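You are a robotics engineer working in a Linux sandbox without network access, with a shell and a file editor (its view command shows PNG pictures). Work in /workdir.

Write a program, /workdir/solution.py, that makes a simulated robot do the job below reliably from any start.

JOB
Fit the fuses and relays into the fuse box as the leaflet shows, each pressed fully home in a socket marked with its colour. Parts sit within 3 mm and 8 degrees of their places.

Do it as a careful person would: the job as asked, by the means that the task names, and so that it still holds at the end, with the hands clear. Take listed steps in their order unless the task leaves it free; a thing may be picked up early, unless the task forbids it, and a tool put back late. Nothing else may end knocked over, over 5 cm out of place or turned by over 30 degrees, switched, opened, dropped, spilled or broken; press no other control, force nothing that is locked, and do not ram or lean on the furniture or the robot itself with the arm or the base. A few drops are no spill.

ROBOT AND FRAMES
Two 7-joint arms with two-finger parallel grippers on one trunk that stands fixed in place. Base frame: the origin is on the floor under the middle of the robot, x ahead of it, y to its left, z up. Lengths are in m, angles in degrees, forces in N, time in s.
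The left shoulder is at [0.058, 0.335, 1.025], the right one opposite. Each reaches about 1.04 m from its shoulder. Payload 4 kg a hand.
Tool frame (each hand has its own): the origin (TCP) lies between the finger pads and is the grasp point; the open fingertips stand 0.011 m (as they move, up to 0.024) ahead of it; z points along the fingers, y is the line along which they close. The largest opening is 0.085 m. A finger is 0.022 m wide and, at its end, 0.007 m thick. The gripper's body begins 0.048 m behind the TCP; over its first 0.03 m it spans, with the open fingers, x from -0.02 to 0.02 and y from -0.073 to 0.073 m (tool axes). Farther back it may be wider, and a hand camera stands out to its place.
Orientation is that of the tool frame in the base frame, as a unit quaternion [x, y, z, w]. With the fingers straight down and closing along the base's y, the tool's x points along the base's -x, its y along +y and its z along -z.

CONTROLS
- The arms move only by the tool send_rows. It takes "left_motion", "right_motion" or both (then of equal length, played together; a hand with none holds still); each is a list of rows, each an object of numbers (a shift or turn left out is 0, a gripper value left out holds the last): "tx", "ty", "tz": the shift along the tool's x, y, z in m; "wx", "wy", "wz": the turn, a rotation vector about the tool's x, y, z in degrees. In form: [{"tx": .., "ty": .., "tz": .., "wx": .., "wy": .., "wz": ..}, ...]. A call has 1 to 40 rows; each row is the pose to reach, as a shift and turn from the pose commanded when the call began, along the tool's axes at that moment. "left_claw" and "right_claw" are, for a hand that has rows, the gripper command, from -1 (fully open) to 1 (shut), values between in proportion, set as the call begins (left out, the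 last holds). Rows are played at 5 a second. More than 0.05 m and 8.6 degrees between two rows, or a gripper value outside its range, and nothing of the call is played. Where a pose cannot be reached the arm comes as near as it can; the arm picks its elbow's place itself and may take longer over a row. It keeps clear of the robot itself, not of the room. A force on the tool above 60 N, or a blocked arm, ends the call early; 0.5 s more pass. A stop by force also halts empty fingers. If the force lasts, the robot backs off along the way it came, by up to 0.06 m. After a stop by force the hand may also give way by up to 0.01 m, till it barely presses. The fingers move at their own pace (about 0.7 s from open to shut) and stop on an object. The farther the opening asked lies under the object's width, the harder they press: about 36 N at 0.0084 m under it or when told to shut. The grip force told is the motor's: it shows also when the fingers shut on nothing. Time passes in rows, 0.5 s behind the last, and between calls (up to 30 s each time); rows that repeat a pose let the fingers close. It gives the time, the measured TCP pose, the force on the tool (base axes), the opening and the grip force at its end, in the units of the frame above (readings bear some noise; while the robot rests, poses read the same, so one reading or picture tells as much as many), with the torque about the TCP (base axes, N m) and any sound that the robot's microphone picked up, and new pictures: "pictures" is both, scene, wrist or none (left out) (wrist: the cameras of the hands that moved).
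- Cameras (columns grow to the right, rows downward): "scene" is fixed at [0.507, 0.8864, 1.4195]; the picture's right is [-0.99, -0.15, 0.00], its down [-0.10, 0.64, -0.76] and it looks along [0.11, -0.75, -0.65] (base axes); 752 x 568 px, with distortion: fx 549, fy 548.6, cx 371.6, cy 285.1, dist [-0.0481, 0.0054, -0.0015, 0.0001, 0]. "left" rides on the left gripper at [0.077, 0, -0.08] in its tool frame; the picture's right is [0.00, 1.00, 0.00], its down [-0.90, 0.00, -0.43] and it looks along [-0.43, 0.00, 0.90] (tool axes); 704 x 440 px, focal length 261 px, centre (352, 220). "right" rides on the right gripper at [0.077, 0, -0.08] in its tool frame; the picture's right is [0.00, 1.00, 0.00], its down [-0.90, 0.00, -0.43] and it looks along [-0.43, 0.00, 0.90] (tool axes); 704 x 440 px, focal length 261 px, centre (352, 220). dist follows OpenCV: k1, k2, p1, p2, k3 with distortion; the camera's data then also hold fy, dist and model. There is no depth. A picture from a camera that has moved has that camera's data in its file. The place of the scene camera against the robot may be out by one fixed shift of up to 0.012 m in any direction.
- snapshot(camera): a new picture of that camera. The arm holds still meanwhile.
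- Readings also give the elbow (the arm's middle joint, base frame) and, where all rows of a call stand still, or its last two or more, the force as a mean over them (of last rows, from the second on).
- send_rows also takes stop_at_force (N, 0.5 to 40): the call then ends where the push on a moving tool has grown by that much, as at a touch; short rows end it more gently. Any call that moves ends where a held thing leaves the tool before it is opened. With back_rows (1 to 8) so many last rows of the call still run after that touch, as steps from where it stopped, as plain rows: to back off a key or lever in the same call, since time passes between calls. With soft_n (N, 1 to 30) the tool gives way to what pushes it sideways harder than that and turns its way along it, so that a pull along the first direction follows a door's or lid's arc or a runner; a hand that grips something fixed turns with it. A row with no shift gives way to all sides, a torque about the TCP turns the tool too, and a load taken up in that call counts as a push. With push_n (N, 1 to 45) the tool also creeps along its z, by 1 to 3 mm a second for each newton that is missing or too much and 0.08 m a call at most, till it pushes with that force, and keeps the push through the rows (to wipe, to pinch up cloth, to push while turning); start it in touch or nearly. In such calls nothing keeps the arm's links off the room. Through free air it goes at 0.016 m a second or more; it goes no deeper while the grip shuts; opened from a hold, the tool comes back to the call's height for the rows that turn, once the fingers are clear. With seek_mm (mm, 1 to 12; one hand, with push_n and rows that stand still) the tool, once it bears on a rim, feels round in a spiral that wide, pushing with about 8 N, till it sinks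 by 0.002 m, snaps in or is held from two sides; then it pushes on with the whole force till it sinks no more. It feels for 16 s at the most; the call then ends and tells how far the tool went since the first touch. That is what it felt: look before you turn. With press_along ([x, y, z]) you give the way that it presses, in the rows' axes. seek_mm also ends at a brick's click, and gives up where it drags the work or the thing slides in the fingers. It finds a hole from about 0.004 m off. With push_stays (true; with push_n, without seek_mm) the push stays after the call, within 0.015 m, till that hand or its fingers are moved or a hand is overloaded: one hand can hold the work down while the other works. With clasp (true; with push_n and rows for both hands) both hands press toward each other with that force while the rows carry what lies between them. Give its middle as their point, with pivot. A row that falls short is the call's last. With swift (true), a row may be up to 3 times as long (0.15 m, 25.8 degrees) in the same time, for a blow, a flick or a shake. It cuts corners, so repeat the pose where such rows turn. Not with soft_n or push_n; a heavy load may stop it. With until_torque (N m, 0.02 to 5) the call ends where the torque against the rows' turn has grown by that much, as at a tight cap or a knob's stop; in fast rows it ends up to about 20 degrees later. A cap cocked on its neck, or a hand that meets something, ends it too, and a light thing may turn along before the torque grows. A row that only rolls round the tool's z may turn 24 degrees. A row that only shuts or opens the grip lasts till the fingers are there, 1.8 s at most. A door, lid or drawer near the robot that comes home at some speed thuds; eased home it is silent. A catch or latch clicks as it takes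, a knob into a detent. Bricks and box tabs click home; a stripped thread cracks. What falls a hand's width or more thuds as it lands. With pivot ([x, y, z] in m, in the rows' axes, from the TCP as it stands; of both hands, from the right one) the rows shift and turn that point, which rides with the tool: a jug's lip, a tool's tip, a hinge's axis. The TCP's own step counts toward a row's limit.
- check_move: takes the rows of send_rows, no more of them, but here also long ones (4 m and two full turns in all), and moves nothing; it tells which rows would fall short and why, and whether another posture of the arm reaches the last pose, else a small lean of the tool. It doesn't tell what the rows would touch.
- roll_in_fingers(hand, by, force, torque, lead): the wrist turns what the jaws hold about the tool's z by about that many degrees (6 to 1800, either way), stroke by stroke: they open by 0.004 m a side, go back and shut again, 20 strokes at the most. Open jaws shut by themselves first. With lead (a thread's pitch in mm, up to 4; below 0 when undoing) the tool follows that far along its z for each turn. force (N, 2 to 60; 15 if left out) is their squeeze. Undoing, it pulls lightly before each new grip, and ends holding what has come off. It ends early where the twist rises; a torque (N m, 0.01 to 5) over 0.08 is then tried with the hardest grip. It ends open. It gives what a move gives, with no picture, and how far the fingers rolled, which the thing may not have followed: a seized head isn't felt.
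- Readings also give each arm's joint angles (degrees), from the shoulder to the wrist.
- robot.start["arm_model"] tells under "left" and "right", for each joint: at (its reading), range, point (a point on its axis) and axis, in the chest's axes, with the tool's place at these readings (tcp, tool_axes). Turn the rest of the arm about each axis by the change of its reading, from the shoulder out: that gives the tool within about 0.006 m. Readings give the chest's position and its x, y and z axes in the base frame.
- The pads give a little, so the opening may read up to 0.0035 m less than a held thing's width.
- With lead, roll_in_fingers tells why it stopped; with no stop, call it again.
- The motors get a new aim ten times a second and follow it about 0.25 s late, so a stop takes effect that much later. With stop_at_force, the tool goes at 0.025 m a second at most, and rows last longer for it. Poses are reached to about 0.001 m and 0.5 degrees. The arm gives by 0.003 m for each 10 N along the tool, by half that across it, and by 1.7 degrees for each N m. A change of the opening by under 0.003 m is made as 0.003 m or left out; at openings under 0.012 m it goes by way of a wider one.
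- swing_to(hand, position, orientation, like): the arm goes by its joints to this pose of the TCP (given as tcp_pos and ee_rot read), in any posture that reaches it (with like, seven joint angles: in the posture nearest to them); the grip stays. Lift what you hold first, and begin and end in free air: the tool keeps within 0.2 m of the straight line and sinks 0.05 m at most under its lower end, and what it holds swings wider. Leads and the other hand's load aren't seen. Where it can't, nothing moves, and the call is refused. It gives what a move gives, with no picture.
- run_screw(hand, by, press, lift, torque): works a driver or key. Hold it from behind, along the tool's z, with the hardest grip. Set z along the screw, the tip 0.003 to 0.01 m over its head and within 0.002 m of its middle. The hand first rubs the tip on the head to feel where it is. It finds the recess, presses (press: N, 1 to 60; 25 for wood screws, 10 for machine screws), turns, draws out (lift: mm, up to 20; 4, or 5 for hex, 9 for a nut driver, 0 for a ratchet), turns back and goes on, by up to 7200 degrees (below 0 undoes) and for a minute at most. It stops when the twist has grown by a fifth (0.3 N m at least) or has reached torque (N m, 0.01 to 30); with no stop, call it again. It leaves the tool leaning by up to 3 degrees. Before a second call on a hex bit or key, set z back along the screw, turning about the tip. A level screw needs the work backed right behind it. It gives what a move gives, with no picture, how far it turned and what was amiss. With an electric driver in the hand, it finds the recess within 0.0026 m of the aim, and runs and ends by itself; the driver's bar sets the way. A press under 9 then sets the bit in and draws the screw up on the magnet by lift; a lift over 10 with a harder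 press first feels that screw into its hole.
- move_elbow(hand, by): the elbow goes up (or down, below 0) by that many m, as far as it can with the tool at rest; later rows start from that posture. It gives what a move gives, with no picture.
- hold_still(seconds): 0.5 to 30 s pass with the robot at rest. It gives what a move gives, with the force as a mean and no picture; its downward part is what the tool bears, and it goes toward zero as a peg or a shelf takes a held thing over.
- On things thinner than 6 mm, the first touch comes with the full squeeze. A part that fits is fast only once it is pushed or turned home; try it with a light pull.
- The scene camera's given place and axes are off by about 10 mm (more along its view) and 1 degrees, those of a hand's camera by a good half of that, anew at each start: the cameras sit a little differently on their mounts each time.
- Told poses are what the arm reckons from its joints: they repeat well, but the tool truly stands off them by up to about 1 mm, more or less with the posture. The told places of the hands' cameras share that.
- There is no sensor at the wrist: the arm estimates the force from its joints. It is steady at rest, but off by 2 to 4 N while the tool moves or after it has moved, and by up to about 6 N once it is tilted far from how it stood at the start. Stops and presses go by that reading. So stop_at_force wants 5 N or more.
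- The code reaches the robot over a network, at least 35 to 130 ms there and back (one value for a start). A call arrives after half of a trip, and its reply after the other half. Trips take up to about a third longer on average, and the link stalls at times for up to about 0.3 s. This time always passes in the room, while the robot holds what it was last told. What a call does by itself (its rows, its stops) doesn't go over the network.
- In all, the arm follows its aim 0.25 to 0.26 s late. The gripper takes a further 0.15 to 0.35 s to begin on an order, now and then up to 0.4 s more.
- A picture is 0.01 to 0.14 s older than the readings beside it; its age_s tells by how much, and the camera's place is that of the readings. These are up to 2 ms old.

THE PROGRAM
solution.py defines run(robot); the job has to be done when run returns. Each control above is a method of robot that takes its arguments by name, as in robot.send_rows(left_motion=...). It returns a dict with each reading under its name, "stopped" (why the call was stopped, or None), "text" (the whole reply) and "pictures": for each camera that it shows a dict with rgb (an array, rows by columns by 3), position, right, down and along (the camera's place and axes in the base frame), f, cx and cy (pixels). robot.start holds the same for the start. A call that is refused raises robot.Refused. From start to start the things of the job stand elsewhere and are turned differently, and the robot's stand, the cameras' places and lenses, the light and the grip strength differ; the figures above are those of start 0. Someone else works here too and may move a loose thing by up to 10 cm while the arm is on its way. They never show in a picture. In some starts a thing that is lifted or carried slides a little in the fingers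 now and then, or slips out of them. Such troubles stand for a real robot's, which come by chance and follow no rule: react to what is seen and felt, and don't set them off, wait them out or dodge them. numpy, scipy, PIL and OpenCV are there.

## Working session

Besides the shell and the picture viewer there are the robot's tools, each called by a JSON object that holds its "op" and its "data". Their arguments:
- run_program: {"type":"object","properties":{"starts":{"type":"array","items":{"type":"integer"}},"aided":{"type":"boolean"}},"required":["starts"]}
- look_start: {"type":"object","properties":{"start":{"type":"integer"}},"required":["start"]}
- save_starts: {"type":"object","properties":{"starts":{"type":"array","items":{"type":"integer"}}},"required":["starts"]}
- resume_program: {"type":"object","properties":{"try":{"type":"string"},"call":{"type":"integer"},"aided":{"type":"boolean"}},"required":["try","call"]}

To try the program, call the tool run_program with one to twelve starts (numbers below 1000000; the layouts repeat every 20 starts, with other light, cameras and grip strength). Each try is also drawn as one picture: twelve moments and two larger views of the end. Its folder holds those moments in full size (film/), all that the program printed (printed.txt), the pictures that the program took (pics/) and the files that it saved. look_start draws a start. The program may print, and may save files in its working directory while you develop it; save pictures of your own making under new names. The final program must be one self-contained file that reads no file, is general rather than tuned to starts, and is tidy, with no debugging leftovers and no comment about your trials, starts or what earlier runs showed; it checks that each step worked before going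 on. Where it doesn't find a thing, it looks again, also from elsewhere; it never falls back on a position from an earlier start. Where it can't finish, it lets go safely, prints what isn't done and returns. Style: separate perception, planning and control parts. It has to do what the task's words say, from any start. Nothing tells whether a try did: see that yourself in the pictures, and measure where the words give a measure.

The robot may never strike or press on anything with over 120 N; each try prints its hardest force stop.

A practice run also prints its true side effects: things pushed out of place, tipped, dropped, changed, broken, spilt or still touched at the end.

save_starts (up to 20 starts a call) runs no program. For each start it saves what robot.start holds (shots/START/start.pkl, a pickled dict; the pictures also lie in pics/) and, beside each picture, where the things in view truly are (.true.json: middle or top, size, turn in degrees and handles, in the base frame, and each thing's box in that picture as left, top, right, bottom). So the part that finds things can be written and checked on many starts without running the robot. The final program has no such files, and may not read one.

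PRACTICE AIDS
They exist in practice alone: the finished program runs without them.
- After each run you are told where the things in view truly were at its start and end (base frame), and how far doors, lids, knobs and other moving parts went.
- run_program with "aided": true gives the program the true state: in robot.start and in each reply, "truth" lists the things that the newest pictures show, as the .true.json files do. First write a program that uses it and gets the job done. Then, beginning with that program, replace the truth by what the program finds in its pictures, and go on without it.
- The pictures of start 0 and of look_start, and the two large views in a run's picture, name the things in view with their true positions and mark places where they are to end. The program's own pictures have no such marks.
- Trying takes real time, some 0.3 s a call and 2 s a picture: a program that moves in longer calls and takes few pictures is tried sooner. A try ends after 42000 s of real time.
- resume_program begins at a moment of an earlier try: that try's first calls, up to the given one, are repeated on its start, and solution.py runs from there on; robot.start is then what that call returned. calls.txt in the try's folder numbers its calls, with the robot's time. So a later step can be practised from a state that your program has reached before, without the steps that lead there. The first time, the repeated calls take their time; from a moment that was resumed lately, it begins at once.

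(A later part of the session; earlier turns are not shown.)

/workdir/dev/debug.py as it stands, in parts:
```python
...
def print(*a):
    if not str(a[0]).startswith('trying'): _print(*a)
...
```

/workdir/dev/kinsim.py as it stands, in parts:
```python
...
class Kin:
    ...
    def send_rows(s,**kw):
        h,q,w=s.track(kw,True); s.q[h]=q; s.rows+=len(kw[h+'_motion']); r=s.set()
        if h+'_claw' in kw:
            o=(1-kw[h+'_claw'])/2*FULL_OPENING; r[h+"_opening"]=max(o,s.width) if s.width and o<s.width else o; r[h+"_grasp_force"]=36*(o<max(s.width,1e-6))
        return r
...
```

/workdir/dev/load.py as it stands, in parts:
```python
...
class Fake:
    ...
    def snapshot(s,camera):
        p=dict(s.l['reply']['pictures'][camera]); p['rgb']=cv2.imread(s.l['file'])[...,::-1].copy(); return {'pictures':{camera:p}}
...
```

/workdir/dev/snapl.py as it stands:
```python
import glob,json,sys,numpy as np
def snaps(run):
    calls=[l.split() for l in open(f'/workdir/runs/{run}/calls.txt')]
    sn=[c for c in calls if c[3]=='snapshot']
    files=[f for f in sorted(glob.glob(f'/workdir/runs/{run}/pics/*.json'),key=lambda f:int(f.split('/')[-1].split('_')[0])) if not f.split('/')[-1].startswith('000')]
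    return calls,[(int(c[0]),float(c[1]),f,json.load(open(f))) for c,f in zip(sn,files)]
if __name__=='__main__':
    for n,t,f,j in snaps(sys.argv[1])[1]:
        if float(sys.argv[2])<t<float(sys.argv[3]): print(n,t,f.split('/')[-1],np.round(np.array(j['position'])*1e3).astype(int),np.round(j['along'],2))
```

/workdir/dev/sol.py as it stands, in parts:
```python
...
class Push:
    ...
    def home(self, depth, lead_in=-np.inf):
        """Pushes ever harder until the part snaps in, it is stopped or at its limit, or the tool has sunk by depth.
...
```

```bash
cd /workdir && python3 dev/snapl.py 025_start604 1170 1350; sed -n '855,881p;918,934p;960,975p' runs/025_start604/calls.txt | tr '\n' ';'
```

```text
845 1176.9 900_left.json [638 119 885] [-0.   -0.82 -0.57]
846 1177.0 901_right.json [ 640 -168  942] [ 0.01  0.76 -0.65]
850 1186.0 906_left.json [570 146 841] [ 0.64  0.51 -0.57]
853 1187.6 909_left.json [605 102 840] [ 0.65  0.51 -0.56]
868 1211.3 924_left.json [494 158 912] [ 0.28  0.49 -0.83]
872 1216.4 928_left.json [539 131 912] [ 0.28  0.49 -0.82]
881 1228.4 937_left.json [571 100 923] [-0.01  0.   -1.  ]
884 1230.2 940_left.json [633 156 923] [-0.01 -0.01 -1.  ]
887 1231.8 943_left.json [601 231 924] [-0.01  0.   -1.  ]
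890 1234.0 946_left.json [520 224 923] [-0.01 -0.   -1.  ]
893 1235.6 949_left.json [500 144 922] [-0.01 -0.   -1.  ]
897 1250.8 954_right.json [735  26 984] [-0.01 -0.   -1.  ]
901 1255.2 958_right.json [682  40 970] [-0.01  0.01 -1.  ]
904 1256.8 961_right.json [635  14 971] [-0.01  0.   -1.  ]
907 1258.5 964_right.json [621 -38 974] [-0.01  0.   -1.  ]
910 1260.1 967_right.json [647 -84 986] [-0.01 -0.   -1.  ]
913 1261.7 970_right.json [700 -98 985] [-0.01 -0.   -1.  ]
916 1263.3 973_right.json [746 -72 990] [-0.    0.01 -1.  ]
919 1265.0 976_right.json [760 -20 990] [-0.01 -0.   -1.  ]
922 1282.2 979_right.json [597 -39 980] [-0.03 -0.18 -0.98]
925 1284.2 982_right.json [652 -38 980] [-0.03 -0.19 -0.98]
934 1296.9 991_right.json [583 -99 924] [-0.01  0.   -1.  ]
937 1298.7 994_right.json [ 641 -155  986] [-0.  0. -1.]
940 1300.4 997_right.json [ 714 -117  985] [-0.01 -0.   -1.  ]
943 1302.0 1000_right.json [700 -36 980] [-0.01  0.   -1.  ]
946 1303.6 1003_right.json [619 -25 962] [-0.01  0.   -1.  ]
949 1315.8 1007_right.json [ 695 -273  887] [-0.61 -0.   -0.79]
952 1317.4 1010_right.json [ 695 -217  887] [-0.61 -0.01 -0.79]
956 1324.2 1014_right.json [ 499 -275  881] [ 0.65  0.01 -0.76]
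959 1325.9 1017_right.json [ 503 -220  881] [ 0.64  0.01 -0.77]
962 1328.0 1020_right.json [ 498 -265  879] [ 0.66 -0.06 -0.75]
965 1329.7 1023_right.json [ 501 -210  878] [ 0.66 -0.05 -0.75]
975 1345.5 1033_right.json [ 666 -256  926] [-0.01 -0.   -1.  ]
978 1347.4 1036_right.json [ 660 -175  950] [-0.01  0.01 -1.  ]
981 1349.2 1039_right.json [ 581 -154  925] [-0.01  0.01 -1.  ]
855 1190.8 s send_rows;856 1192.4 s send_rows;857 1193.6 s send_rows;858 1195.0 s send_rows;859 1195.1 s check_move;860 1199.7 s send_rows;861 1202.0 s send_rows;862 1203.2 s send_rows;863 1205.0 s send_rows;864 1206.5 s send_rows;865 1207.9 s send_rows;866 1208.1 s check_move;867 1211.3 s send_rows;868 1211.3 s snapshot;869 1214.7 s move_elbow;870 1214.8 s check_move;871 1216.4 s send_rows;872 1216.4 s snapshot;873 1217.8 s send_rows;874 1219.5 s send_rows;875 1220.7 s send_rows;876 1222.7 s send_rows;877 1224.0 s send_rows;878 1225.4 s send_rows;879 1225.5 s check_move;880 1228.3 s send_rows;881 1228.4 s snapshot;918 1264.9 s send_rows;919 1265.0 s snapshot;920 1278.5 s check_move;921 1282.1 s send_rows;922 1282.2 s snapshot;923 1282.3 s check_move;924 1284.1 s send_rows;925 1284.2 s snapshot;926 1285.5 s send_rows;927 1287.2 s send_rows;928 1288.8 s send_rows;929 1290.6 s send_rows;930 1292.0 s send_rows;931 1293.3 s send_rows;932 1293.5 s check_move;933 1296.9 s send_rows;934 1296.9 s snapshot;960 1326.5 s check_move;961 1327.9 s send_rows;962 1328.0 s snapshot;963 1328.2 s check_move;964 1329.6 s send_rows;965 1329.7 s snapshot;966 1331.0 s send_rows;967 1332.8 s send_rows;968 1334.4 s send_rows;969 1336.4 s send_rows;970 1337.8 s send_rows;971 1339.1 s send_rows;972 1339.3 s check_move;973 1343.9 s send_rows;974 1345.4 s send_rows;975 1345.5 s snapshot;
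```

```bash
cd /workdir && python3 - <<'EOF'
import cv2,numpy as np
d='/workdir/runs/025_start604/pics/'
ims=[cv2.imread(d+f) for f in('924_left.png','928_left.png','937_left.png','940_left.png')]
cv2.imwrite('/tmp/m.png',np.vstack([np.hstack(ims[i:i+2]) for i in(0,2)]))
EOF
cat > solution.py <<'EOF'
import numpy as np
def show(tag, r):
    print(tag, r['clock'], np.round(np.array(r['left_tcp_pos'])*1e3,1), r['left_ee_rot'], 'F', r['left_wrist_force'], 'M', r['left_moment'], 'w', r['left_opening'], 'g', r['left_grasp_force'], 'q', r['left_joint angles'], 'elb', r['left_elbow'], r.get('stopped'), r.get('heard'))
def run(robot):
    show('start', robot.start)
    robot.snapshot(camera='left'); robot.snapshot(camera='scene')
    r = robot.send_rows(left_motion=[{}]*3, left_claw=1-2*0.015/0.0853, pictures='both'); show('shut', r); print(r['text'][:700])
    r = robot.send_rows(left_motion=[{}]*3, left_claw=1-2*0.015/0.0853, pictures='both'); show('shut2', r)
    r = robot.send_rows(left_motion=[{}]*3, left_claw=1-2*0.027/0.0853, pictures='both'); show('open', r)
EOF
```

```text
(no output)
```

View /tmp/m.png

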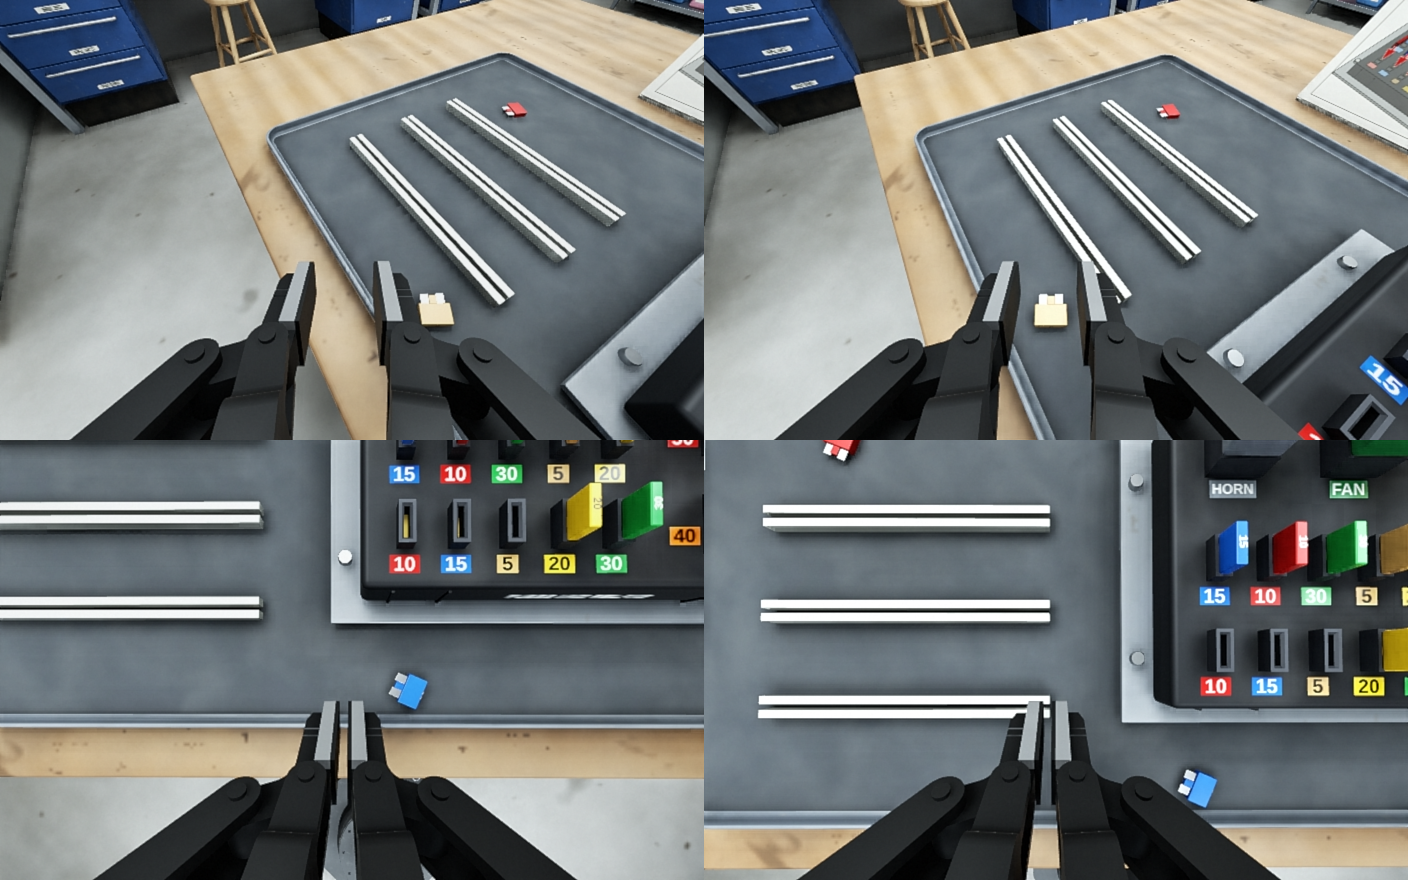

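{"op": "resume_program", "data": {"try": "025_start604", "call": 874}}

```text
start 604: the program ran to its end; ended at 1224 s after 5 calls; force stops 0; side effects: none; picture: runs/026_start604/film.png
truly, at the start (base frame, m): ten amp fuse middle [0.775, 0.292, 0.748], turned 159.0 degrees; fifteen amp fuse middle [0.557, 0.323, 0.748], turned 163.0 degrees; five amp fuse middle [0.557, 0.019, 0.748], turned 135.0 degrees; twenty amp fuse middle [0.793, 0.329, 0.748], turned 72.0 degrees; thirty amp fuse middle [0.785, 0.203, 0.748], turned -139.0 degrees; fifteen amp fuse middle [0.553, 0.062, 0.748], turned 67.0 degrees; ten amp fuse middle [0.707, 0.372, 0.748], turned 113.0 degrees; thirty amp fuse middle [0.758, 0.259, 0.748], turned 6.0 degrees; five amp fuse middle [0.686, 0.166, 0.748], turned -142.0 degrees; twenty amp fuse middle [0.545, 0.25, 0.748], turned 150.0 degrees; large forty amp fuse middle [0.698, -0.189, 0.749], turned -84.0 degrees; large sixty amp fuse middle [0.798, -0.252, 0.749], turned 134.0 degrees; large fifty amp fuse middle [0.641, -0.405, 0.749], turned 166.0 degrees; large forty amp fuse middle [0.573, -0.319, 0.749], turned 6.0 degrees; horn relay middle [0.793, -0.328, 0.759], turned -135.0 degrees; fan relay middle [0.748, -0.208, 0.759], turned -26.0 degrees
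truly, at the end (base frame, m): ten amp fuse middle [0.776, 0.292, 0.748], turned 158.0 degrees; fifteen amp fuse middle [0.684, 0.07, 0.794], turned 90.0 degrees; five amp fuse middle [0.684, -0.008, 0.794], turned 90.0 degrees; twenty amp fuse middle [0.684, -0.034, 0.794], turned 89.0 degrees; thirty amp fuse middle [0.638, -0.034, 0.794], turned -90.0 degrees; fifteen amp fuse middle [0.553, 0.062, 0.748], turned 67.0 degrees; ten amp fuse middle [0.684, 0.044, 0.794], turned 89.0 degrees; thirty amp fuse middle [0.685, 0.018, 0.794], turned 90.0 degrees; five amp fuse middle [0.566, 0.173, 0.748], turned 100.0 degrees; twenty amp fuse middle [0.638, -0.008, 0.794], turned 90.0 degrees; large forty amp fuse middle [0.69, -0.116, 0.801], turned -90.0 degrees; large sixty amp fuse middle [0.64, -0.116, 0.802], turned -90.0 degrees; large fifty amp fuse middle [0.69, -0.086, 0.801], turned -91.0 degrees; large forty amp fuse middle [0.64, -0.086, 0.802], turned -90.0 degrees; horn relay middle [0.742, 0.06, 0.804], turned 179.0 degrees; fan relay middle [0.742, 0.0, 0.804], turned 180.0 degrees
start 1219.5 [556.2 155.9 766.6] [0.748, 0.437, 0.432, -0.251] F [0.5, -0.4, 0.6] M [-0.49, -0.02, 0.14] w 0.0269 g 0.1 q [55.3, 67.0, 12.6, 83.0, 49.3, 66.1, -144.2] elb [0.285, 0.014, 1.188] None None
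shut 1221.3 [556.3 155.8 767. ] [0.75, 0.437, 0.428, -0.252] F [0.2, 0.2, 0.7] M [-0.42, 0.0, 0.08] w 0.0192 g 19.8 q [55.0, 66.8, 12.4, 83.0, 49.1, 66.1, -143.7] elb [0.287, 0.0161, 1.1898] None None
clock: 1221.3
left_tcp_pos: [0.5563, 0.1558, 0.767]
left_ee_rot: [0.75, 0.437, 0.428, -0.252]
left_wrist_force: [0.2, 0.2, 0.7]
left_mean force: [0.4, -0.08, 0.7]
left_moment: [-0.42, 0.0, 0.08]
left_opening: 0.0192
left_grasp_force: 19.8
left_joint angles: [55.0, 66.8, 12.4, 83.0, 49.1, 66.1, -143.7]
left_elbow: [0.287, 0.0161, 1.1898]
right_tcp_pos: [0.6404, -0.1116, 0.8471]
right_ee_rot: [0.563, 0.561, 0.433, -0.426]
right_wrist_force: [1.0, 0.9, -1.2]
right_mean force: [0.99, 0.95, -1.2]
right_moment: [0.08, -0.02, 0.17]
right_opening: 0.0851
right_grasp_force: 0.1
right_joint angles: [-34.4, 86.5, -62.2, 72.6, -12.6, 52.2, 110.8]
right_elbow: [0.401, -0.5739, 1.0562]
left joints allow a
shut2 1222.5 [556.3 155.8 767. ] [0.75, 0.437, 0.428, -0.252] F [0.3, 0.1, 0.6] M [-0.42, -0.01, 0.08] w 0.0192 g 19.8 q [55.0, 66.8, 12.4, 82.9, 49.1, 66.1, -143.7] elb [0.287, 0.0161, 1.1898] None None
open 1224.0 [556.3 155.8 767. ] [0.75, 0.437, 0.428, -0.252] F [0.5, 0.2, 0.7] M [-0.42, 0.01, 0.1] w 0.0272 g 0.1 q [55.0, 66.7, 12.4, 83.0, 49.1, 66.1, -143.7] elb [0.287, 0.0161, 1.1898] None None
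```

{"op": "resume_program", "data": {"try": "025_start601", "call": 841}}

```text
start 601: the program ran to its end; ended at 1186 s after 5 calls; force stops 0; side effects: none; picture: runs/027_start601/film.png
truly, at the start (base frame, m): ten amp fuse middle [0.643, 0.338, 0.748], turned -1.0 degrees; fifteen amp fuse middle [0.703, 0.265, 0.748], turned -45.0 degrees; five amp fuse middle [0.778, 0.343, 0.748], turned 11.0 degrees; twenty amp fuse middle [0.702, 0.215, 0.748], turned -170.0 degrees; thirty amp fuse middle [0.571, 0.126, 0.748], turned -65.0 degrees; fifteen amp fuse middle [0.685, 0.31, 0.748], turned -177.0 degrees; ten amp fuse middle [0.584, 0.337, 0.748], turned 13.0 degrees; thirty amp fuse middle [0.57, 0.085, 0.748], turned 142.0 degrees; five amp fuse middle [0.691, 0.146, 0.748], turned 71.0 degrees; twenty amp fuse middle [0.625, 0.191, 0.748], turned 106.0 degrees; large forty amp fuse middle [0.526, -0.067, 0.755], turned 0.0 degrees; large sixty amp fuse middle [0.638, -0.42, 0.749], turned 145.0 degrees; large fifty amp fuse middle [0.793, -0.2, 0.749], turned 34.0 degrees; large forty amp fuse middle [0.653, -0.36, 0.749], turned -37.0 degrees; horn relay middle [0.556, -0.244, 0.759], turned -3.0 degrees; fan relay middle [0.722, -0.327, 0.759], turned -111.0 degrees
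truly, at the end (base frame, m): ten amp fuse middle [0.685, 0.044, 0.794], turned 90.0 degrees; fifteen amp fuse middle [0.684, 0.07, 0.794], turned 90.0 degrees; five amp fuse middle [0.684, -0.008, 0.794], turned 90.0 degrees; twenty amp fuse middle [0.685, -0.034, 0.794], turned -90.0 degrees; thirty amp fuse middle [0.685, 0.018, 0.794], turned 90.0 degrees; fifteen amp fuse middle [0.566, 0.252, 0.748], turned 100.0 degrees; ten amp fuse middle [0.584, 0.337, 0.748], turned 13.0 degrees; thirty amp fuse middle [0.639, -0.034, 0.794], turned -90.0 degrees; five amp fuse middle [0.638, 0.018, 0.794], turned 91.0 degrees; twenty amp fuse middle [0.638, -0.008, 0.794], turned 90.0 degrees; large forty amp fuse middle [0.69, -0.116, 0.801], turned 90.0 degrees; large fifty amp fuse middle [0.69, -0.086, 0.801], turned -90.0 degrees; large forty amp fuse middle [0.64, -0.086, 0.802], turned -90.0 degrees; horn relay middle [0.742, 0.06, 0.804], turned -180.0 degrees; fan relay middle [0.742, 0.0, 0.804], turned -180.0 degrees; fog relay middle [0.742, -0.06, 0.804], turned -180.0 degrees
start 1181.1 [557.7 235.4 767.7] [0.747, 0.435, 0.435, -0.251] F [-1.0, -2.6, -0.4] M [0.16, -0.14, 0.11] w 0.0281 g 0.0 q [50.1, 63.8, 12.9, 95.6, 58.6, 58.0, -152.2] elb [0.3069, 0.044, 1.2098] None None
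shut 1182.8 [557.7 235.5 767.8] [0.747, 0.435, 0.435, -0.251] F [-1.0, -2.7, -0.4] M [0.18, -0.14, 0.11] w 0.0193 g 20.3 q [50.1, 63.7, 12.9, 95.6, 58.6, 57.9, -152.2] elb [0.3069, 0.044, 1.2098] None None
clock: 1182.8
left_tcp_pos: [0.5577, 0.2355, 0.7678]
left_ee_rot: [0.747, 0.435, 0.435, -0.251]
left_wrist_force: [-1.0, -2.7, -0.4]
left_mean force: [-0.92, -2.62, -0.44]
left_moment: [0.18, -0.14, 0.11]
left_opening: 0.0193
left_grasp_force: 20.3
left_joint angles: [50.1, 63.7, 12.9, 95.6, 58.6, 57.9, -152.2]
left_elbow: [0.3069, 0.044, 1.2098]
right_tcp_pos: [0.6367, -0.0528, 0.8472]
right_ee_rot: [0.611, 0.614, 0.355, -0.352]
right_wrist_force: [-0.1, 0.3, -1.0]
right_mean force: [-0.14, 0.25, -1.04]
right_moment: [0.15, 0.08, 0.07]
right_opening: 0.0851
right_grasp_force: 0.0
right_joint angles: [-0.5, 60.2, -2.4, 77.6, -67.7, 66.3, 133.3]
right_elbow: [0.4249, -0.338, 1.234]
left joint
shut2 1184.0 [557.8 235.5 767.8] [0.747, 0.435, 0.435, -0.251] F [-0.9, -2.7, -0.5] M [0.17, -0.14, 0.11] w 0.0193 g 20.4 q [50.1, 63.7, 12.9, 95.6, 58.6, 57.9, -152.2] elb [0.3069, 0.044, 1.2098] None None
open 1185.6 [557.7 235.5 767.8] [0.747, 0.435, 0.435, -0.251] F [-1.0, -2.6, -0.5] M [0.17, -0.14, 0.11] w 0.0272 g 0.0 q [50.1, 63.7, 12.9, 95.6, 58.6, 57.9, -152.2] elb [0.3069, 0.044, 1.2098] None None
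```

```bash
cd /workdir; ls runs/026_start604/pics | tail -30; python3 - <<'EOF'
import cv2,numpy as np,glob
fs=sorted(glob.glob('/workdir/runs/026_start604/pics/*left.png'),key=lambda f:int(f.split('/')[-1].split('_')[0]))[-4:]
print(fs)
ims=[cv2.resize(cv2.imread(f)[180:440,200:500],None,fx=2,fy=2,interpolation=cv2.INTER_CUBIC) for f in fs]
cv2.imwrite('/tmp/m.png',np.vstack([np.hstack(ims[i:i+2]) for i in(0,2)]))
EOF
cat > solution.py <<'EOF'
import numpy as np
def run(robot):
    print(robot.start['text'][:1800])
    robot.snapshot(camera='left'); robot.snapshot(camera='scene'); robot.snapshot(camera='right')
EOF
```

```text
932_left.json
932_left.png
933_scene.json
933_scene.png
934_left.json
934_left.png
934_scene.json
934_scene.png
935_left.json
935_left.png
935_scene.json
935_scene.png
936_left.json
936_left.png
936_scene.json
936_scene.png
['/workdir/runs/026_start604/pics/932_left.png', '/workdir/runs/026_start604/pics/934_left.png', '/workdir/runs/026_start604/pics/935_left.png', '/workdir/runs/026_start604/pics/936_left.png']
```

View /tmp/m.png

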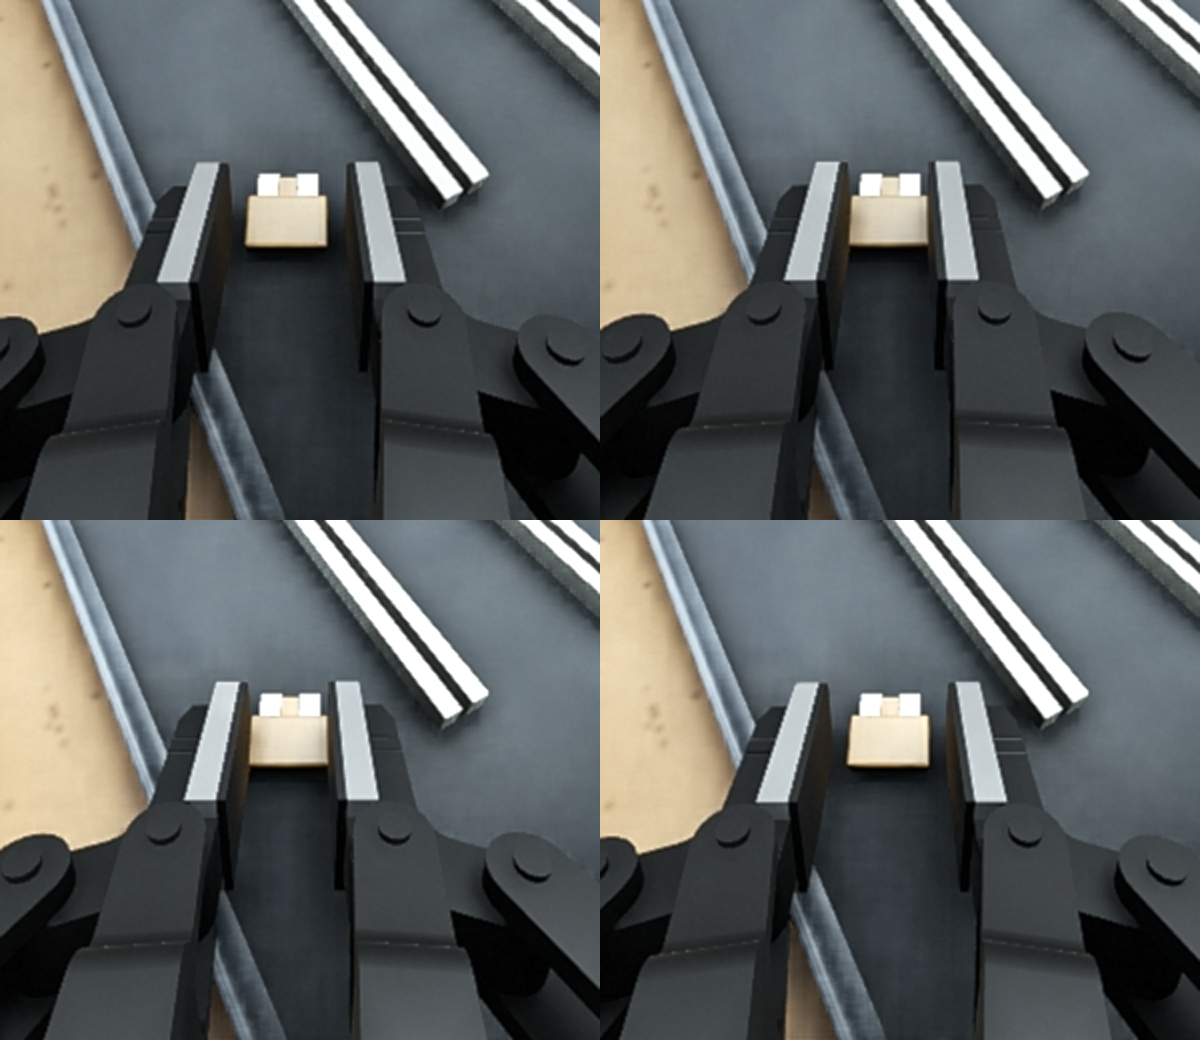

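{"op": "resume_program", "data": {"try": "025_start604", "call": 875}}

```text
start 604: the program ran to its end; ended at 1221 s after 3 calls; force stops 1, the hardest at 60 N; side effects: fuse pan is still touched; picture: runs/028_start604/film.png
truly, at the start (base frame, m): ten amp fuse middle [0.775, 0.292, 0.748], turned 159.0 degrees; fifteen amp fuse middle [0.557, 0.323, 0.748], turned 163.0 degrees; five amp fuse middle [0.557, 0.019, 0.748], turned 135.0 degrees; twenty amp fuse middle [0.793, 0.329, 0.748], turned 72.0 degrees; thirty amp fuse middle [0.785, 0.203, 0.748], turned -139.0 degrees; fifteen amp fuse middle [0.553, 0.062, 0.748], turned 67.0 degrees; ten amp fuse middle [0.707, 0.372, 0.748], turned 113.0 degrees; thirty amp fuse middle [0.758, 0.259, 0.748], turned 6.0 degrees; five amp fuse middle [0.686, 0.166, 0.748], turned -142.0 degrees; twenty amp fuse middle [0.545, 0.25, 0.748], turned 150.0 degrees; large forty amp fuse middle [0.698, -0.189, 0.749], turned -84.0 degrees; large sixty amp fuse middle [0.798, -0.252, 0.749], turned 134.0 degrees; large fifty amp fuse middle [0.641, -0.405, 0.749], turned 166.0 degrees; large forty amp fuse middle [0.573, -0.319, 0.749], turned 6.0 degrees; horn relay middle [0.793, -0.328, 0.759], turned -135.0 degrees; fan relay middle [0.748, -0.208, 0.759], turned -26.0 degrees
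truly, at the end (base frame, m): ten amp fuse middle [0.776, 0.292, 0.749], turned 0.0 degrees; fifteen amp fuse middle [0.686, 0.07, 0.797], turned 90.0 degrees; five amp fuse middle [0.685, -0.008, 0.797], turned 90.0 degrees; twenty amp fuse middle [0.686, -0.034, 0.797], turned 89.0 degrees; thirty amp fuse middle [0.639, -0.034, 0.798], turned -91.0 degrees; fifteen amp fuse middle [0.554, 0.062, 0.753], turned 0.0 degrees; ten amp fuse middle [0.685, 0.044, 0.797], turned 89.0 degrees; thirty amp fuse middle [0.686, 0.018, 0.797], turned 90.0 degrees; twenty amp fuse middle [0.639, -0.008, 0.798], turned 90.0 degrees; large forty amp fuse middle [0.692, -0.116, 0.804], turned -90.0 degrees; large sixty amp fuse middle [0.642, -0.116, 0.805], turned -90.0 degrees; large fifty amp fuse middle [0.691, -0.086, 0.804], turned -91.0 degrees; large forty amp fuse middle [0.642, -0.086, 0.805], turned -90.0 degrees; horn relay middle [0.743, 0.06, 0.806], turned 179.0 degrees; fan relay middle [0.743, 0.0, 0.806], turned 180.0 degrees; fog relay middle [0.743, -0.06, 0.806], turned 179.0 degrees
clock: 1220.7
left_tcp_pos: [0.5559, 0.1542, 0.7721]
left_ee_rot: [0.749, 0.437, 0.429, -0.253]
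left_wrist_force: [-3.0, -3.0, 5.8]
left_mean force: [-0.46, -1.55, 2.14]
left_moment: [-0.4, -0.03, -0.09]
left_opening: 0.0147
left_grasp_force: 0.1
left_joint angles: [55.1, 66.3, 12.4, 82.9, 49.0, 66.6, -143.2]
left_elbow: [0.285, 0.0169, 1.193]
right_tcp_pos: [0.6401, -0.1116, 0.8469]
right_ee_rot: [0.563, 0.561, 0.434, -0.426]
right_wrist_force: [1.4, 0.7, -1.6]
right_mean force: [1.0, 0.95, -1.2]
right_moment: [0.19, -0.04, 0.28]
right_opening: 0.0851
right_grasp_force: 0.0
right_joint angles: [-34.4, 86.5, -62.2, 72.6, -12.6, 52.2, 110.8]
right_elbow: [0.4011, -0.574, 1.0563]
left joints allow a turn about the tool's z of: [330.0, -110.0]
chest position: [-0.0001, 0.0, 1.0251]
chest axes: [[1.0, 0.0, 0.0001], [0.0, 1.0, 0.0001], [-0.0001, -0.0001, 1.0]]
stops so far: 1, the hardest at 60 N
stopped in row 1 (left hand): the force on the tool passed its limit at 60 N (the readings are from after the stop); the commanded pose is now the measured one
```

```bash
cd /workdir && cat > solution.py <<'EOF'
import numpy as np
def show(tag, r):
    print(tag, r['clock'], np.round(np.array(r['left_tcp_pos'])*1e3,1), 'F', r['left_wrist_force'], 'w', r['left_opening'], 'g', r['left_grasp_force'], str(r.get('stopped'))[:40], r.get('heard'))
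def claw(w): return 1-2*w/85.3
def run(robot):
    Z = dict(tx=0., ty=0., tz=0., wx=0., wy=0., wz=0.)
    for k in range(25):
        r = robot.send_rows(left_motion=[Z]*3, left_claw=claw(15))
        if k < 2 or r['stopped'] or r['left_opening'] < 0.0185: show('shut%d' % k, r)
        if r['stopped'] or r['left_opening'] < 0.017: return
        r = robot.send_rows(left_motion=[Z]*3, left_claw=claw(27))
    show('end', r)
EOF
```

```text
(no output)
```

{"op": "resume_program", "data": {"try": "025_start604", "call": 874}}

```text
start 604: the program ran to its end; ended at 1221 s after 1 calls; force stops 1, the hardest at 60 N; side effects: fuse pan is still touched; picture: runs/029_start604/film.png
truly, at the start (base frame, m): ten amp fuse middle [0.775, 0.292, 0.748], turned 159.0 degrees; fifteen amp fuse middle [0.557, 0.323, 0.748], turned 163.0 degrees; five amp fuse middle [0.557, 0.019, 0.748], turned 135.0 degrees; twenty amp fuse middle [0.793, 0.329, 0.748], turned 72.0 degrees; thirty amp fuse middle [0.785, 0.203, 0.748], turned -139.0 degrees; fifteen amp fuse middle [0.553, 0.062, 0.748], turned 67.0 degrees; ten amp fuse middle [0.707, 0.372, 0.748], turned 113.0 degrees; thirty amp fuse middle [0.758, 0.259, 0.748], turned 6.0 degrees; five amp fuse middle [0.686, 0.166, 0.748], turned -142.0 degrees; twenty amp fuse middle [0.545, 0.25, 0.748], turned 150.0 degrees; large forty amp fuse middle [0.698, -0.189, 0.749], turned -84.0 degrees; large sixty amp fuse middle [0.798, -0.252, 0.749], turned 134.0 degrees; large fifty amp fuse middle [0.641, -0.405, 0.749], turned 166.0 degrees; large forty amp fuse middle [0.573, -0.319, 0.749], turned 6.0 degrees; horn relay middle [0.793, -0.328, 0.759], turned -135.0 degrees; fan relay middle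 [0.748, -0.208, 0.759], turned -26.0 degrees
truly, at the end (base frame, m): ten amp fuse middle [0.776, 0.292, 0.749], turned 0.0 degrees; fifteen amp fuse middle [0.686, 0.07, 0.797], turned 90.0 degrees; five amp fuse middle [0.685, -0.008, 0.797], turned 90.0 degrees; twenty amp fuse middle [0.686, -0.034, 0.797], turned 89.0 degrees; thirty amp fuse middle [0.639, -0.034, 0.798], turned -91.0 degrees; fifteen amp fuse middle [0.554, 0.062, 0.753], turned 0.0 degrees; ten amp fuse middle [0.685, 0.044, 0.797], turned 89.0 degrees; thirty amp fuse middle [0.686, 0.018, 0.797], turned 90.0 degrees; five amp fuse middle [0.566, 0.173, 0.743], turned 0.0 degrees; twenty amp fuse middle [0.639, -0.008, 0.798], turned 90.0 degrees; large forty amp fuse middle [0.692, -0.116, 0.804], turned -90.0 degrees; large sixty amp fuse middle [0.642, -0.116, 0.805], turned -90.0 degrees; large fifty amp fuse middle [0.691, -0.086, 0.804], turned -91.0 degrees; large forty amp fuse middle [0.642, -0.086, 0.805], turned -90.0 degrees; horn relay middle [0.743, 0.06, 0.806], turned 179.0 degrees; fan relay middle [0.743, 0.0, 0.806], turned 180.0 degrees
shut0 1220.7 [555.8 154.1 772.1] F [-3.0, -3.0, 5.8] w 0.0147 g 0.1 stopped in row 1 (left hand): the force  None
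```

```bash
cd /workdir && cat > solution.py <<'EOF'
import numpy as np
from scipy.spatial.transform import Rotation as R
def show(tag, r):
    print(tag, np.round(np.array(r['left_tcp_pos'])*1e3,1), 'F', r['left_wrist_force'], 'w', r['left_opening'], str(r.get('stopped'))[:40])
def run(robot):
    rot = R.from_quat(robot.start['left_ee_rot']).as_matrix(); print(rot.round(4))
    def row(d): return dict(zip(('tx','ty','tz'), (rot.T @ np.array(d) * 1e-3).tolist()))
    show('rest', robot.send_rows(left_motion=[row([0,0,0])]*3))
    for k in range(12):
        show('down%.1f' % (0.4*(k+1)), robot.send_rows(left_motion=[row([0,0,-0.4])]*3))
EOF
```

```text
(no output)
```

{"op": "resume_program", "data": {"try": "025_start604", "call": 874}}

```text
start 604: the program ran to its end; ended at 1235 s after 13 calls; force stops 0; side effects: fuse pan is still touched; picture: runs/030_start604/film.png
truly, at the start (base frame, m): ten amp fuse middle [0.775, 0.292, 0.748], turned 159.0 degrees; fifteen amp fuse middle [0.557, 0.323, 0.748], turned 163.0 degrees; five amp fuse middle [0.557, 0.019, 0.748], turned 135.0 degrees; twenty amp fuse middle [0.793, 0.329, 0.748], turned 72.0 degrees; thirty amp fuse middle [0.785, 0.203, 0.748], turned -139.0 degrees; fifteen amp fuse middle [0.553, 0.062, 0.748], turned 67.0 degrees; ten amp fuse middle [0.707, 0.372, 0.748], turned 113.0 degrees; thirty amp fuse middle [0.758, 0.259, 0.748], turned 6.0 degrees; five amp fuse middle [0.686, 0.166, 0.748], turned -142.0 degrees; twenty amp fuse middle [0.545, 0.25, 0.748], turned 150.0 degrees; large forty amp fuse middle [0.698, -0.189, 0.749], turned -84.0 degrees; large sixty amp fuse middle [0.798, -0.252, 0.749], turned 134.0 degrees; large fifty amp fuse middle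 [0.641, -0.405, 0.749], turned 166.0 degrees; large forty amp fuse middle [0.573, -0.319, 0.749], turned 6.0 degrees; horn relay middle [0.793, -0.328, 0.759], turned -135.0 degrees; fan relay middle [0.748, -0.208, 0.759], turned -26.0 degrees
truly, at the end (base frame, m): ten amp fuse middle [0.776, 0.292, 0.748], turned 163.0 degrees; fifteen amp fuse middle [0.684, 0.07, 0.794], turned 90.0 degrees; five amp fuse middle [0.684, -0.008, 0.794], turned 90.0 degrees; twenty amp fuse middle [0.685, -0.034, 0.794], turned 89.0 degrees; thirty amp fuse middle [0.638, -0.034, 0.794], turned -90.0 degrees; fifteen amp fuse middle [0.553, 0.062, 0.748], turned 108.0 degrees; ten amp fuse middle [0.684, 0.044, 0.794], turned 89.0 degrees; thirty amp fuse middle [0.685, 0.018, 0.794], turned 90.0 degrees; five amp fuse middle [0.565, 0.173, 0.748], turned 169.0 degrees; twenty amp fuse middle [0.638, -0.008, 0.794], turned 90.0 degrees; large forty amp fuse middle [0.69, -0.116, 0.801], turned -90.0 degrees; large sixty amp fuse middle [0.64, -0.116, 0.802], turned -90.0 degrees; large fifty amp fuse middle [0.69, -0.086, 0.801], turned -91.0 degrees; large forty amp fuse middle [0.64, -0.086, 0.802], turned -90.0 degrees; horn relay middle [0.742, 0.06, 0.804], turned 179.0 degrees; fan relay middle [0.742, 0.0, 0.804], turned 180.0 degrees
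[[ 0.2449  0.8705  0.4269]
 [ 0.4368 -0.4921  0.753 ]
 [ 0.8656  0.0021 -0.5008]]
rest [556.3 155.8 767. ] F [0.8, -0.1, 0.3] w 0.0269 None
down0.4 [556.2 155.9 766.9] F [0.7, -0.3, 0.4] w 0.0269 None
down0.8 [556.4 155.8 766.6] F [-0.3, -0.4, 2.7] w 0.0269 None
down1.2 [556.4 155.8 766.6] F [-0.3, -0.1, 3.0] w 0.0269 None
down1.6 [556.4 155.8 766.6] F [-0.4, -0.3, 3.0] w 0.0269 None
down2.0 [556.4 155.8 766.6] F [-0.1, -0.3, 3.1] w 0.0269 None
down2.4 [556.4 155.8 766.6] F [-1.1, -0.3, 4.7] w 0.0269 None
down2.8 [556.4 155.8 766.6] F [-1.2, 0.1, 4.6] w 0.0269 None
down3.2 [556.4 155.8 766.6] F [-1.0, -1.3, 6.4] w 0.0269 None
down3.6 [556.4 155.8 766.6] F [-0.8, -1.4, 6.4] w 0.0269 None
down4.0 [556.4 155.8 766.6] F [-0.6, -1.1, 6.4] w 0.0269 None
down4.4 [556.4 155.8 766.5] F [-1.3, -1.1, 8.0] w 0.0269 None
down4.8 [556.4 155.8 766.5] F [-1.2, -1.3, 8.2] w 0.0269 None
```

{"op": "resume_program", "data": {"try": "025_start601", "call": 841}}

```text
start 601: the program ran to its end; ended at 1196 s after 13 calls; force stops 0; side effects: fuse pan is still touched; picture: runs/031_start601/film.png
truly, at the start (base frame, m): ten amp fuse middle [0.643, 0.338, 0.748], turned -1.0 degrees; fifteen amp fuse middle [0.703, 0.265, 0.748], turned -45.0 degrees; five amp fuse middle [0.778, 0.343, 0.748], turned 11.0 degrees; twenty amp fuse middle [0.702, 0.215, 0.748], turned -170.0 degrees; thirty amp fuse middle [0.571, 0.126, 0.748], turned -65.0 degrees; fifteen amp fuse middle [0.685, 0.31, 0.748], turned -177.0 degrees; ten amp fuse middle [0.584, 0.337, 0.748], turned 13.0 degrees; thirty amp fuse middle [0.57, 0.085, 0.748], turned 142.0 degrees; five amp fuse middle [0.691, 0.146, 0.748], turned 71.0 degrees; twenty amp fuse middle [0.625, 0.191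, 0.748], turned 106.0 degrees; large forty amp fuse middle [0.526, -0.067, 0.755], turned 0.0 degrees; large sixty amp fuse middle [0.638, -0.42, 0.749], turned 145.0 degrees; large fifty amp fuse middle [0.793, -0.2, 0.749], turned 34.0 degrees; large forty amp fuse middle [0.653, -0.36, 0.749], turned -37.0 degrees; horn relay middle [0.556, -0.244, 0.759], turned -3.0 degrees; fan relay middle [0.722, -0.327, 0.759], turned -111.0 degrees
truly, at the end (base frame, m): ten amp fuse middle [0.685, 0.044, 0.794], turned 90.0 degrees; fifteen amp fuse middle [0.684, 0.07, 0.794], turned 90.0 degrees; five amp fuse middle [0.684, -0.008, 0.794], turned 90.0 degrees; twenty amp fuse middle [0.685, -0.034, 0.794], turned -90.0 degrees; thirty amp fuse middle [0.685, 0.018, 0.794], turned 90.0 degrees; fifteen amp fuse middle [0.566, 0.252, 0.748], turned 166.0 degrees; ten amp fuse middle [0.584, 0.337, 0.748], turned 54.0 degrees; thirty amp fuse middle [0.639, -0.034, 0.794], turned -90.0 degrees; five amp fuse middle [0.638, 0.018, 0.794], turned 91.0 degrees; twenty amp fuse middle [0.638, -0.008, 0.794], turned 90.0 degrees; large forty amp fuse middle [0.69, -0.116, 0.801], turned 90.0 degrees; large fifty amp fuse middle [0.69, -0.086, 0.801], turned -90.0 degrees; large forty amp fuse middle [0.64, -0.086, 0.802], turned -90.0 degrees; horn relay middle [0.742, 0.06, 0.804], turned -180.0 degrees; fan relay middle [0.742, 0.0, 0.804], turned -180.0 degrees; fog relay middle [0.742, -0.06, 0.804], turned -180.0 degrees
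[[ 0.2427  0.8687  0.4318]
 [ 0.4318 -0.4953  0.7539]
 [ 0.8687  0.0035 -0.4953]]
rest [557.7 235.5 767.9] F [-0.9, -2.6, -0.4] w 0.0281 None
down0.4 [557.7 235.5 767.8] F [-1.0, -2.7, -0.5] w 0.0281 None
down0.8 [557.6 235.4 766.9] F [-1.0, -2.4, 0.4] w 0.0281 None
down1.2 [557.6 235.4 766.9] F [-1.0, -2.5, 0.4] w 0.0281 None
down1.6 [557.6 235.3 766.9] F [-1.1, -2.5, 2.2] w 0.0281 None
down2.0 [557.6 235.3 766.9] F [-1.0, -2.4, 2.3] w 0.0281 None
down2.4 [557.6 235.3 766.9] F [-1.1, -2.6, 2.2] w 0.0281 None
down2.8 [557.7 235.3 766.8] F [-1.5, -2.6, 4.1] w 0.0281 None
down3.2 [557.6 235.3 766.8] F [-1.4, -2.7, 4.2] w 0.0281 None
down3.6 [557.7 235.3 766.8] F [-1.4, -2.6, 4.2] w 0.0281 None
down4.0 [557.7 235.2 766.8] F [-1.8, -2.7, 6.0] w 0.0281 None
down4.4 [557.7 235.2 766.8] F [-1.8, -2.7, 6.1] w 0.0281 None
down4.8 [557.7 235.2 766.8] F [-1.8, -2.7, 6.1] w 0.0281 None
```

```bash
cd /workdir && cat > dev/cyc.py <<'EOF'
import numpy as np, time
from scipy.spatial.transform import Rotation as R
FLOOR, N, GAPS, SHUT, SEED, STAGE, ASIDE = 766.6, 150, (0.0, 2.2), 15, 1, None, 1.0
def claw(w): return 1-2*w/85.3
def T(r):
    t=np.eye(4); t[:3,:3]=R.from_quat(r['left_ee_rot']).as_matrix(); t[:3,3]=r['left_tcp_pos']; return t
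def row(a,b):
    d=np.linalg.inv(a)@b; return dict(zip(('tx','ty','tz','wx','wy','wz'),[*d[:3,3].tolist(),*R.from_matrix(d[:3,:3]).as_rotvec(degrees=True).tolist()]))
def run(robot):
    rng=np.random.default_rng(SEED); t0=time.time()
    r=robot.send_rows(left_motion=[{}]*2); home=T(r); cmd=home.copy(); out=[]; centre=np.zeros(3)
    for k in range(N):
        gap,side,yaw=rng.uniform(*GAPS),rng.uniform(-ASIDE,ASIDE),rng.uniform(-1.2,1.2)
        goal=home.copy(); goal[:3,:3]=R.from_euler('z',yaw,degrees=True).as_matrix()@home[:3,:3]
        goal[:3,3]+=side*1e-3*home[:3,1]; goal[2,3]=(FLOOR+gap)*1e-3
        up=goal.copy(); up[2,3]+=0.004
        r=robot.send_rows(left_motion=[{}]*3*(k>0)+[row(cmd,up),row(cmd,goal),row(cmd,goal)],left_claw=claw(27)); cmd=goal; a=T(r)
        if STAGE: r=robot.send_rows(left_motion=[{}]*2,left_claw=claw(STAGE))
        if not r['stopped']: r=robot.send_rows(left_motion=[{}]*3,left_claw=claw(SHUT))
        b=T(r); line='%d gap %.1f side %.1f yaw %.1f rise %.1f w %.1f g %.0f %s'%(k,a[2,3]*1e3-FLOOR,side,yaw,(b[2,3]-a[2,3])*1e3,r['left_opening']*1e3,r['left_grasp_force'],str(r['stopped'])[:50])
        odd=r['stopped'] or abs(r['left_opening']-0.0192)>0.0006 or b[2,3]-a[2,3]>0.001
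        if odd or k<2: print(line)
        if r['stopped'] or r['left_opening']<0.0172 or r['left_opening']>0.022: break
    print('cycles',k+1,'wall %.0f'%(time.time()-t0))
EOF
cp dev/cyc.py solution.py
```

```text
(no output)
```

{"op": "resume_program", "data": {"try": "025_start604", "call": 874}}

```text
start 604: the program ran to its end; ended at 1320 s after 55 calls; force stops 0; side effects: none; picture: runs/032_start604/film.png
truly, at the start (base frame, m): ten amp fuse middle [0.775, 0.292, 0.748], turned 159.0 degrees; fifteen amp fuse middle [0.557, 0.323, 0.748], turned 163.0 degrees; five amp fuse middle [0.557, 0.019, 0.748], turned 135.0 degrees; twenty amp fuse middle [0.793, 0.329, 0.748], turned 72.0 degrees; thirty amp fuse middle [0.785, 0.203, 0.748], turned -139.0 degrees; fifteen amp fuse middle [0.553, 0.062, 0.748], turned 67.0 degrees; ten amp fuse middle [0.707, 0.372, 0.748], turned 113.0 degrees; thirty amp fuse middle [0.758, 0.259, 0.748], turned 6.0 degrees; five amp fuse middle [0.686, 0.166, 0.748], turned -142.0 degrees; twenty amp fuse middle [0.545, 0.25, 0.748], turned 150.0 degrees; large forty amp fuse middle [0.698, -0.189, 0.749], turned -84.0 degrees; large sixty amp fuse middle [0.798, -0.252, 0.749], turned 134.0 degrees; large fifty amp fuse middle [0.641, -0.405, 0.749], turned 166.0 degrees; large forty amp fuse middle [0.573, -0.319, 0.749], turned 6.0 degrees; horn relay middle [0.793, -0.328, 0.759], turned -135.0 degrees; fan relay middle [0.748, -0.208, 0.759], turned -26.0 degrees
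truly, at the end (base frame, m): ten amp fuse middle [0.776, 0.292, 0.748], turned 158.0 degrees; fifteen amp fuse middle [0.684, 0.07, 0.794], turned 90.0 degrees; five amp fuse middle [0.684, -0.008, 0.794], turned 90.0 degrees; twenty amp fuse middle [0.685, -0.034, 0.794], turned 89.0 degrees; thirty amp fuse middle [0.638, -0.034, 0.794], turned -90.0 degrees; fifteen amp fuse middle [0.553, 0.062, 0.748], turned 67.0 degrees; ten amp fuse middle [0.684, 0.044, 0.794], turned 89.0 degrees; thirty amp fuse middle [0.685, 0.018, 0.794], turned 90.0 degrees; five amp fuse middle [0.587, 0.254, 0.748], turned 1.0 degrees; twenty amp fuse middle [0.638, -0.008, 0.794], turned 90.0 degrees; large forty amp fuse middle [0.69, -0.116, 0.801], turned -90.0 degrees; large sixty amp fuse middle [0.64, -0.116, 0.802], turned -90.0 degrees; large fifty amp fuse middle [0.69, -0.086, 0.801], turned -91.0 degrees; large forty amp fuse middle [0.64, -0.086, 0.802], turned -90.0 degrees; horn relay middle [0.742, 0.06, 0.804], turned 179.0 degrees; fan relay middle [0.742, 0.0, 0.804], turned 180.0 degrees
0 gap 1.0 side 0.9 yaw -0.9 rise 0.1 w 19.2 g 20 None
1 gap 1.8 side -0.4 yaw -0.2 rise 0.1 w 19.2 g 19 None
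26 gap 1.5 side 0.8 yaw 0.4 rise 0.0 w 15.2 g 0 None
cycles 27 wall 95
```

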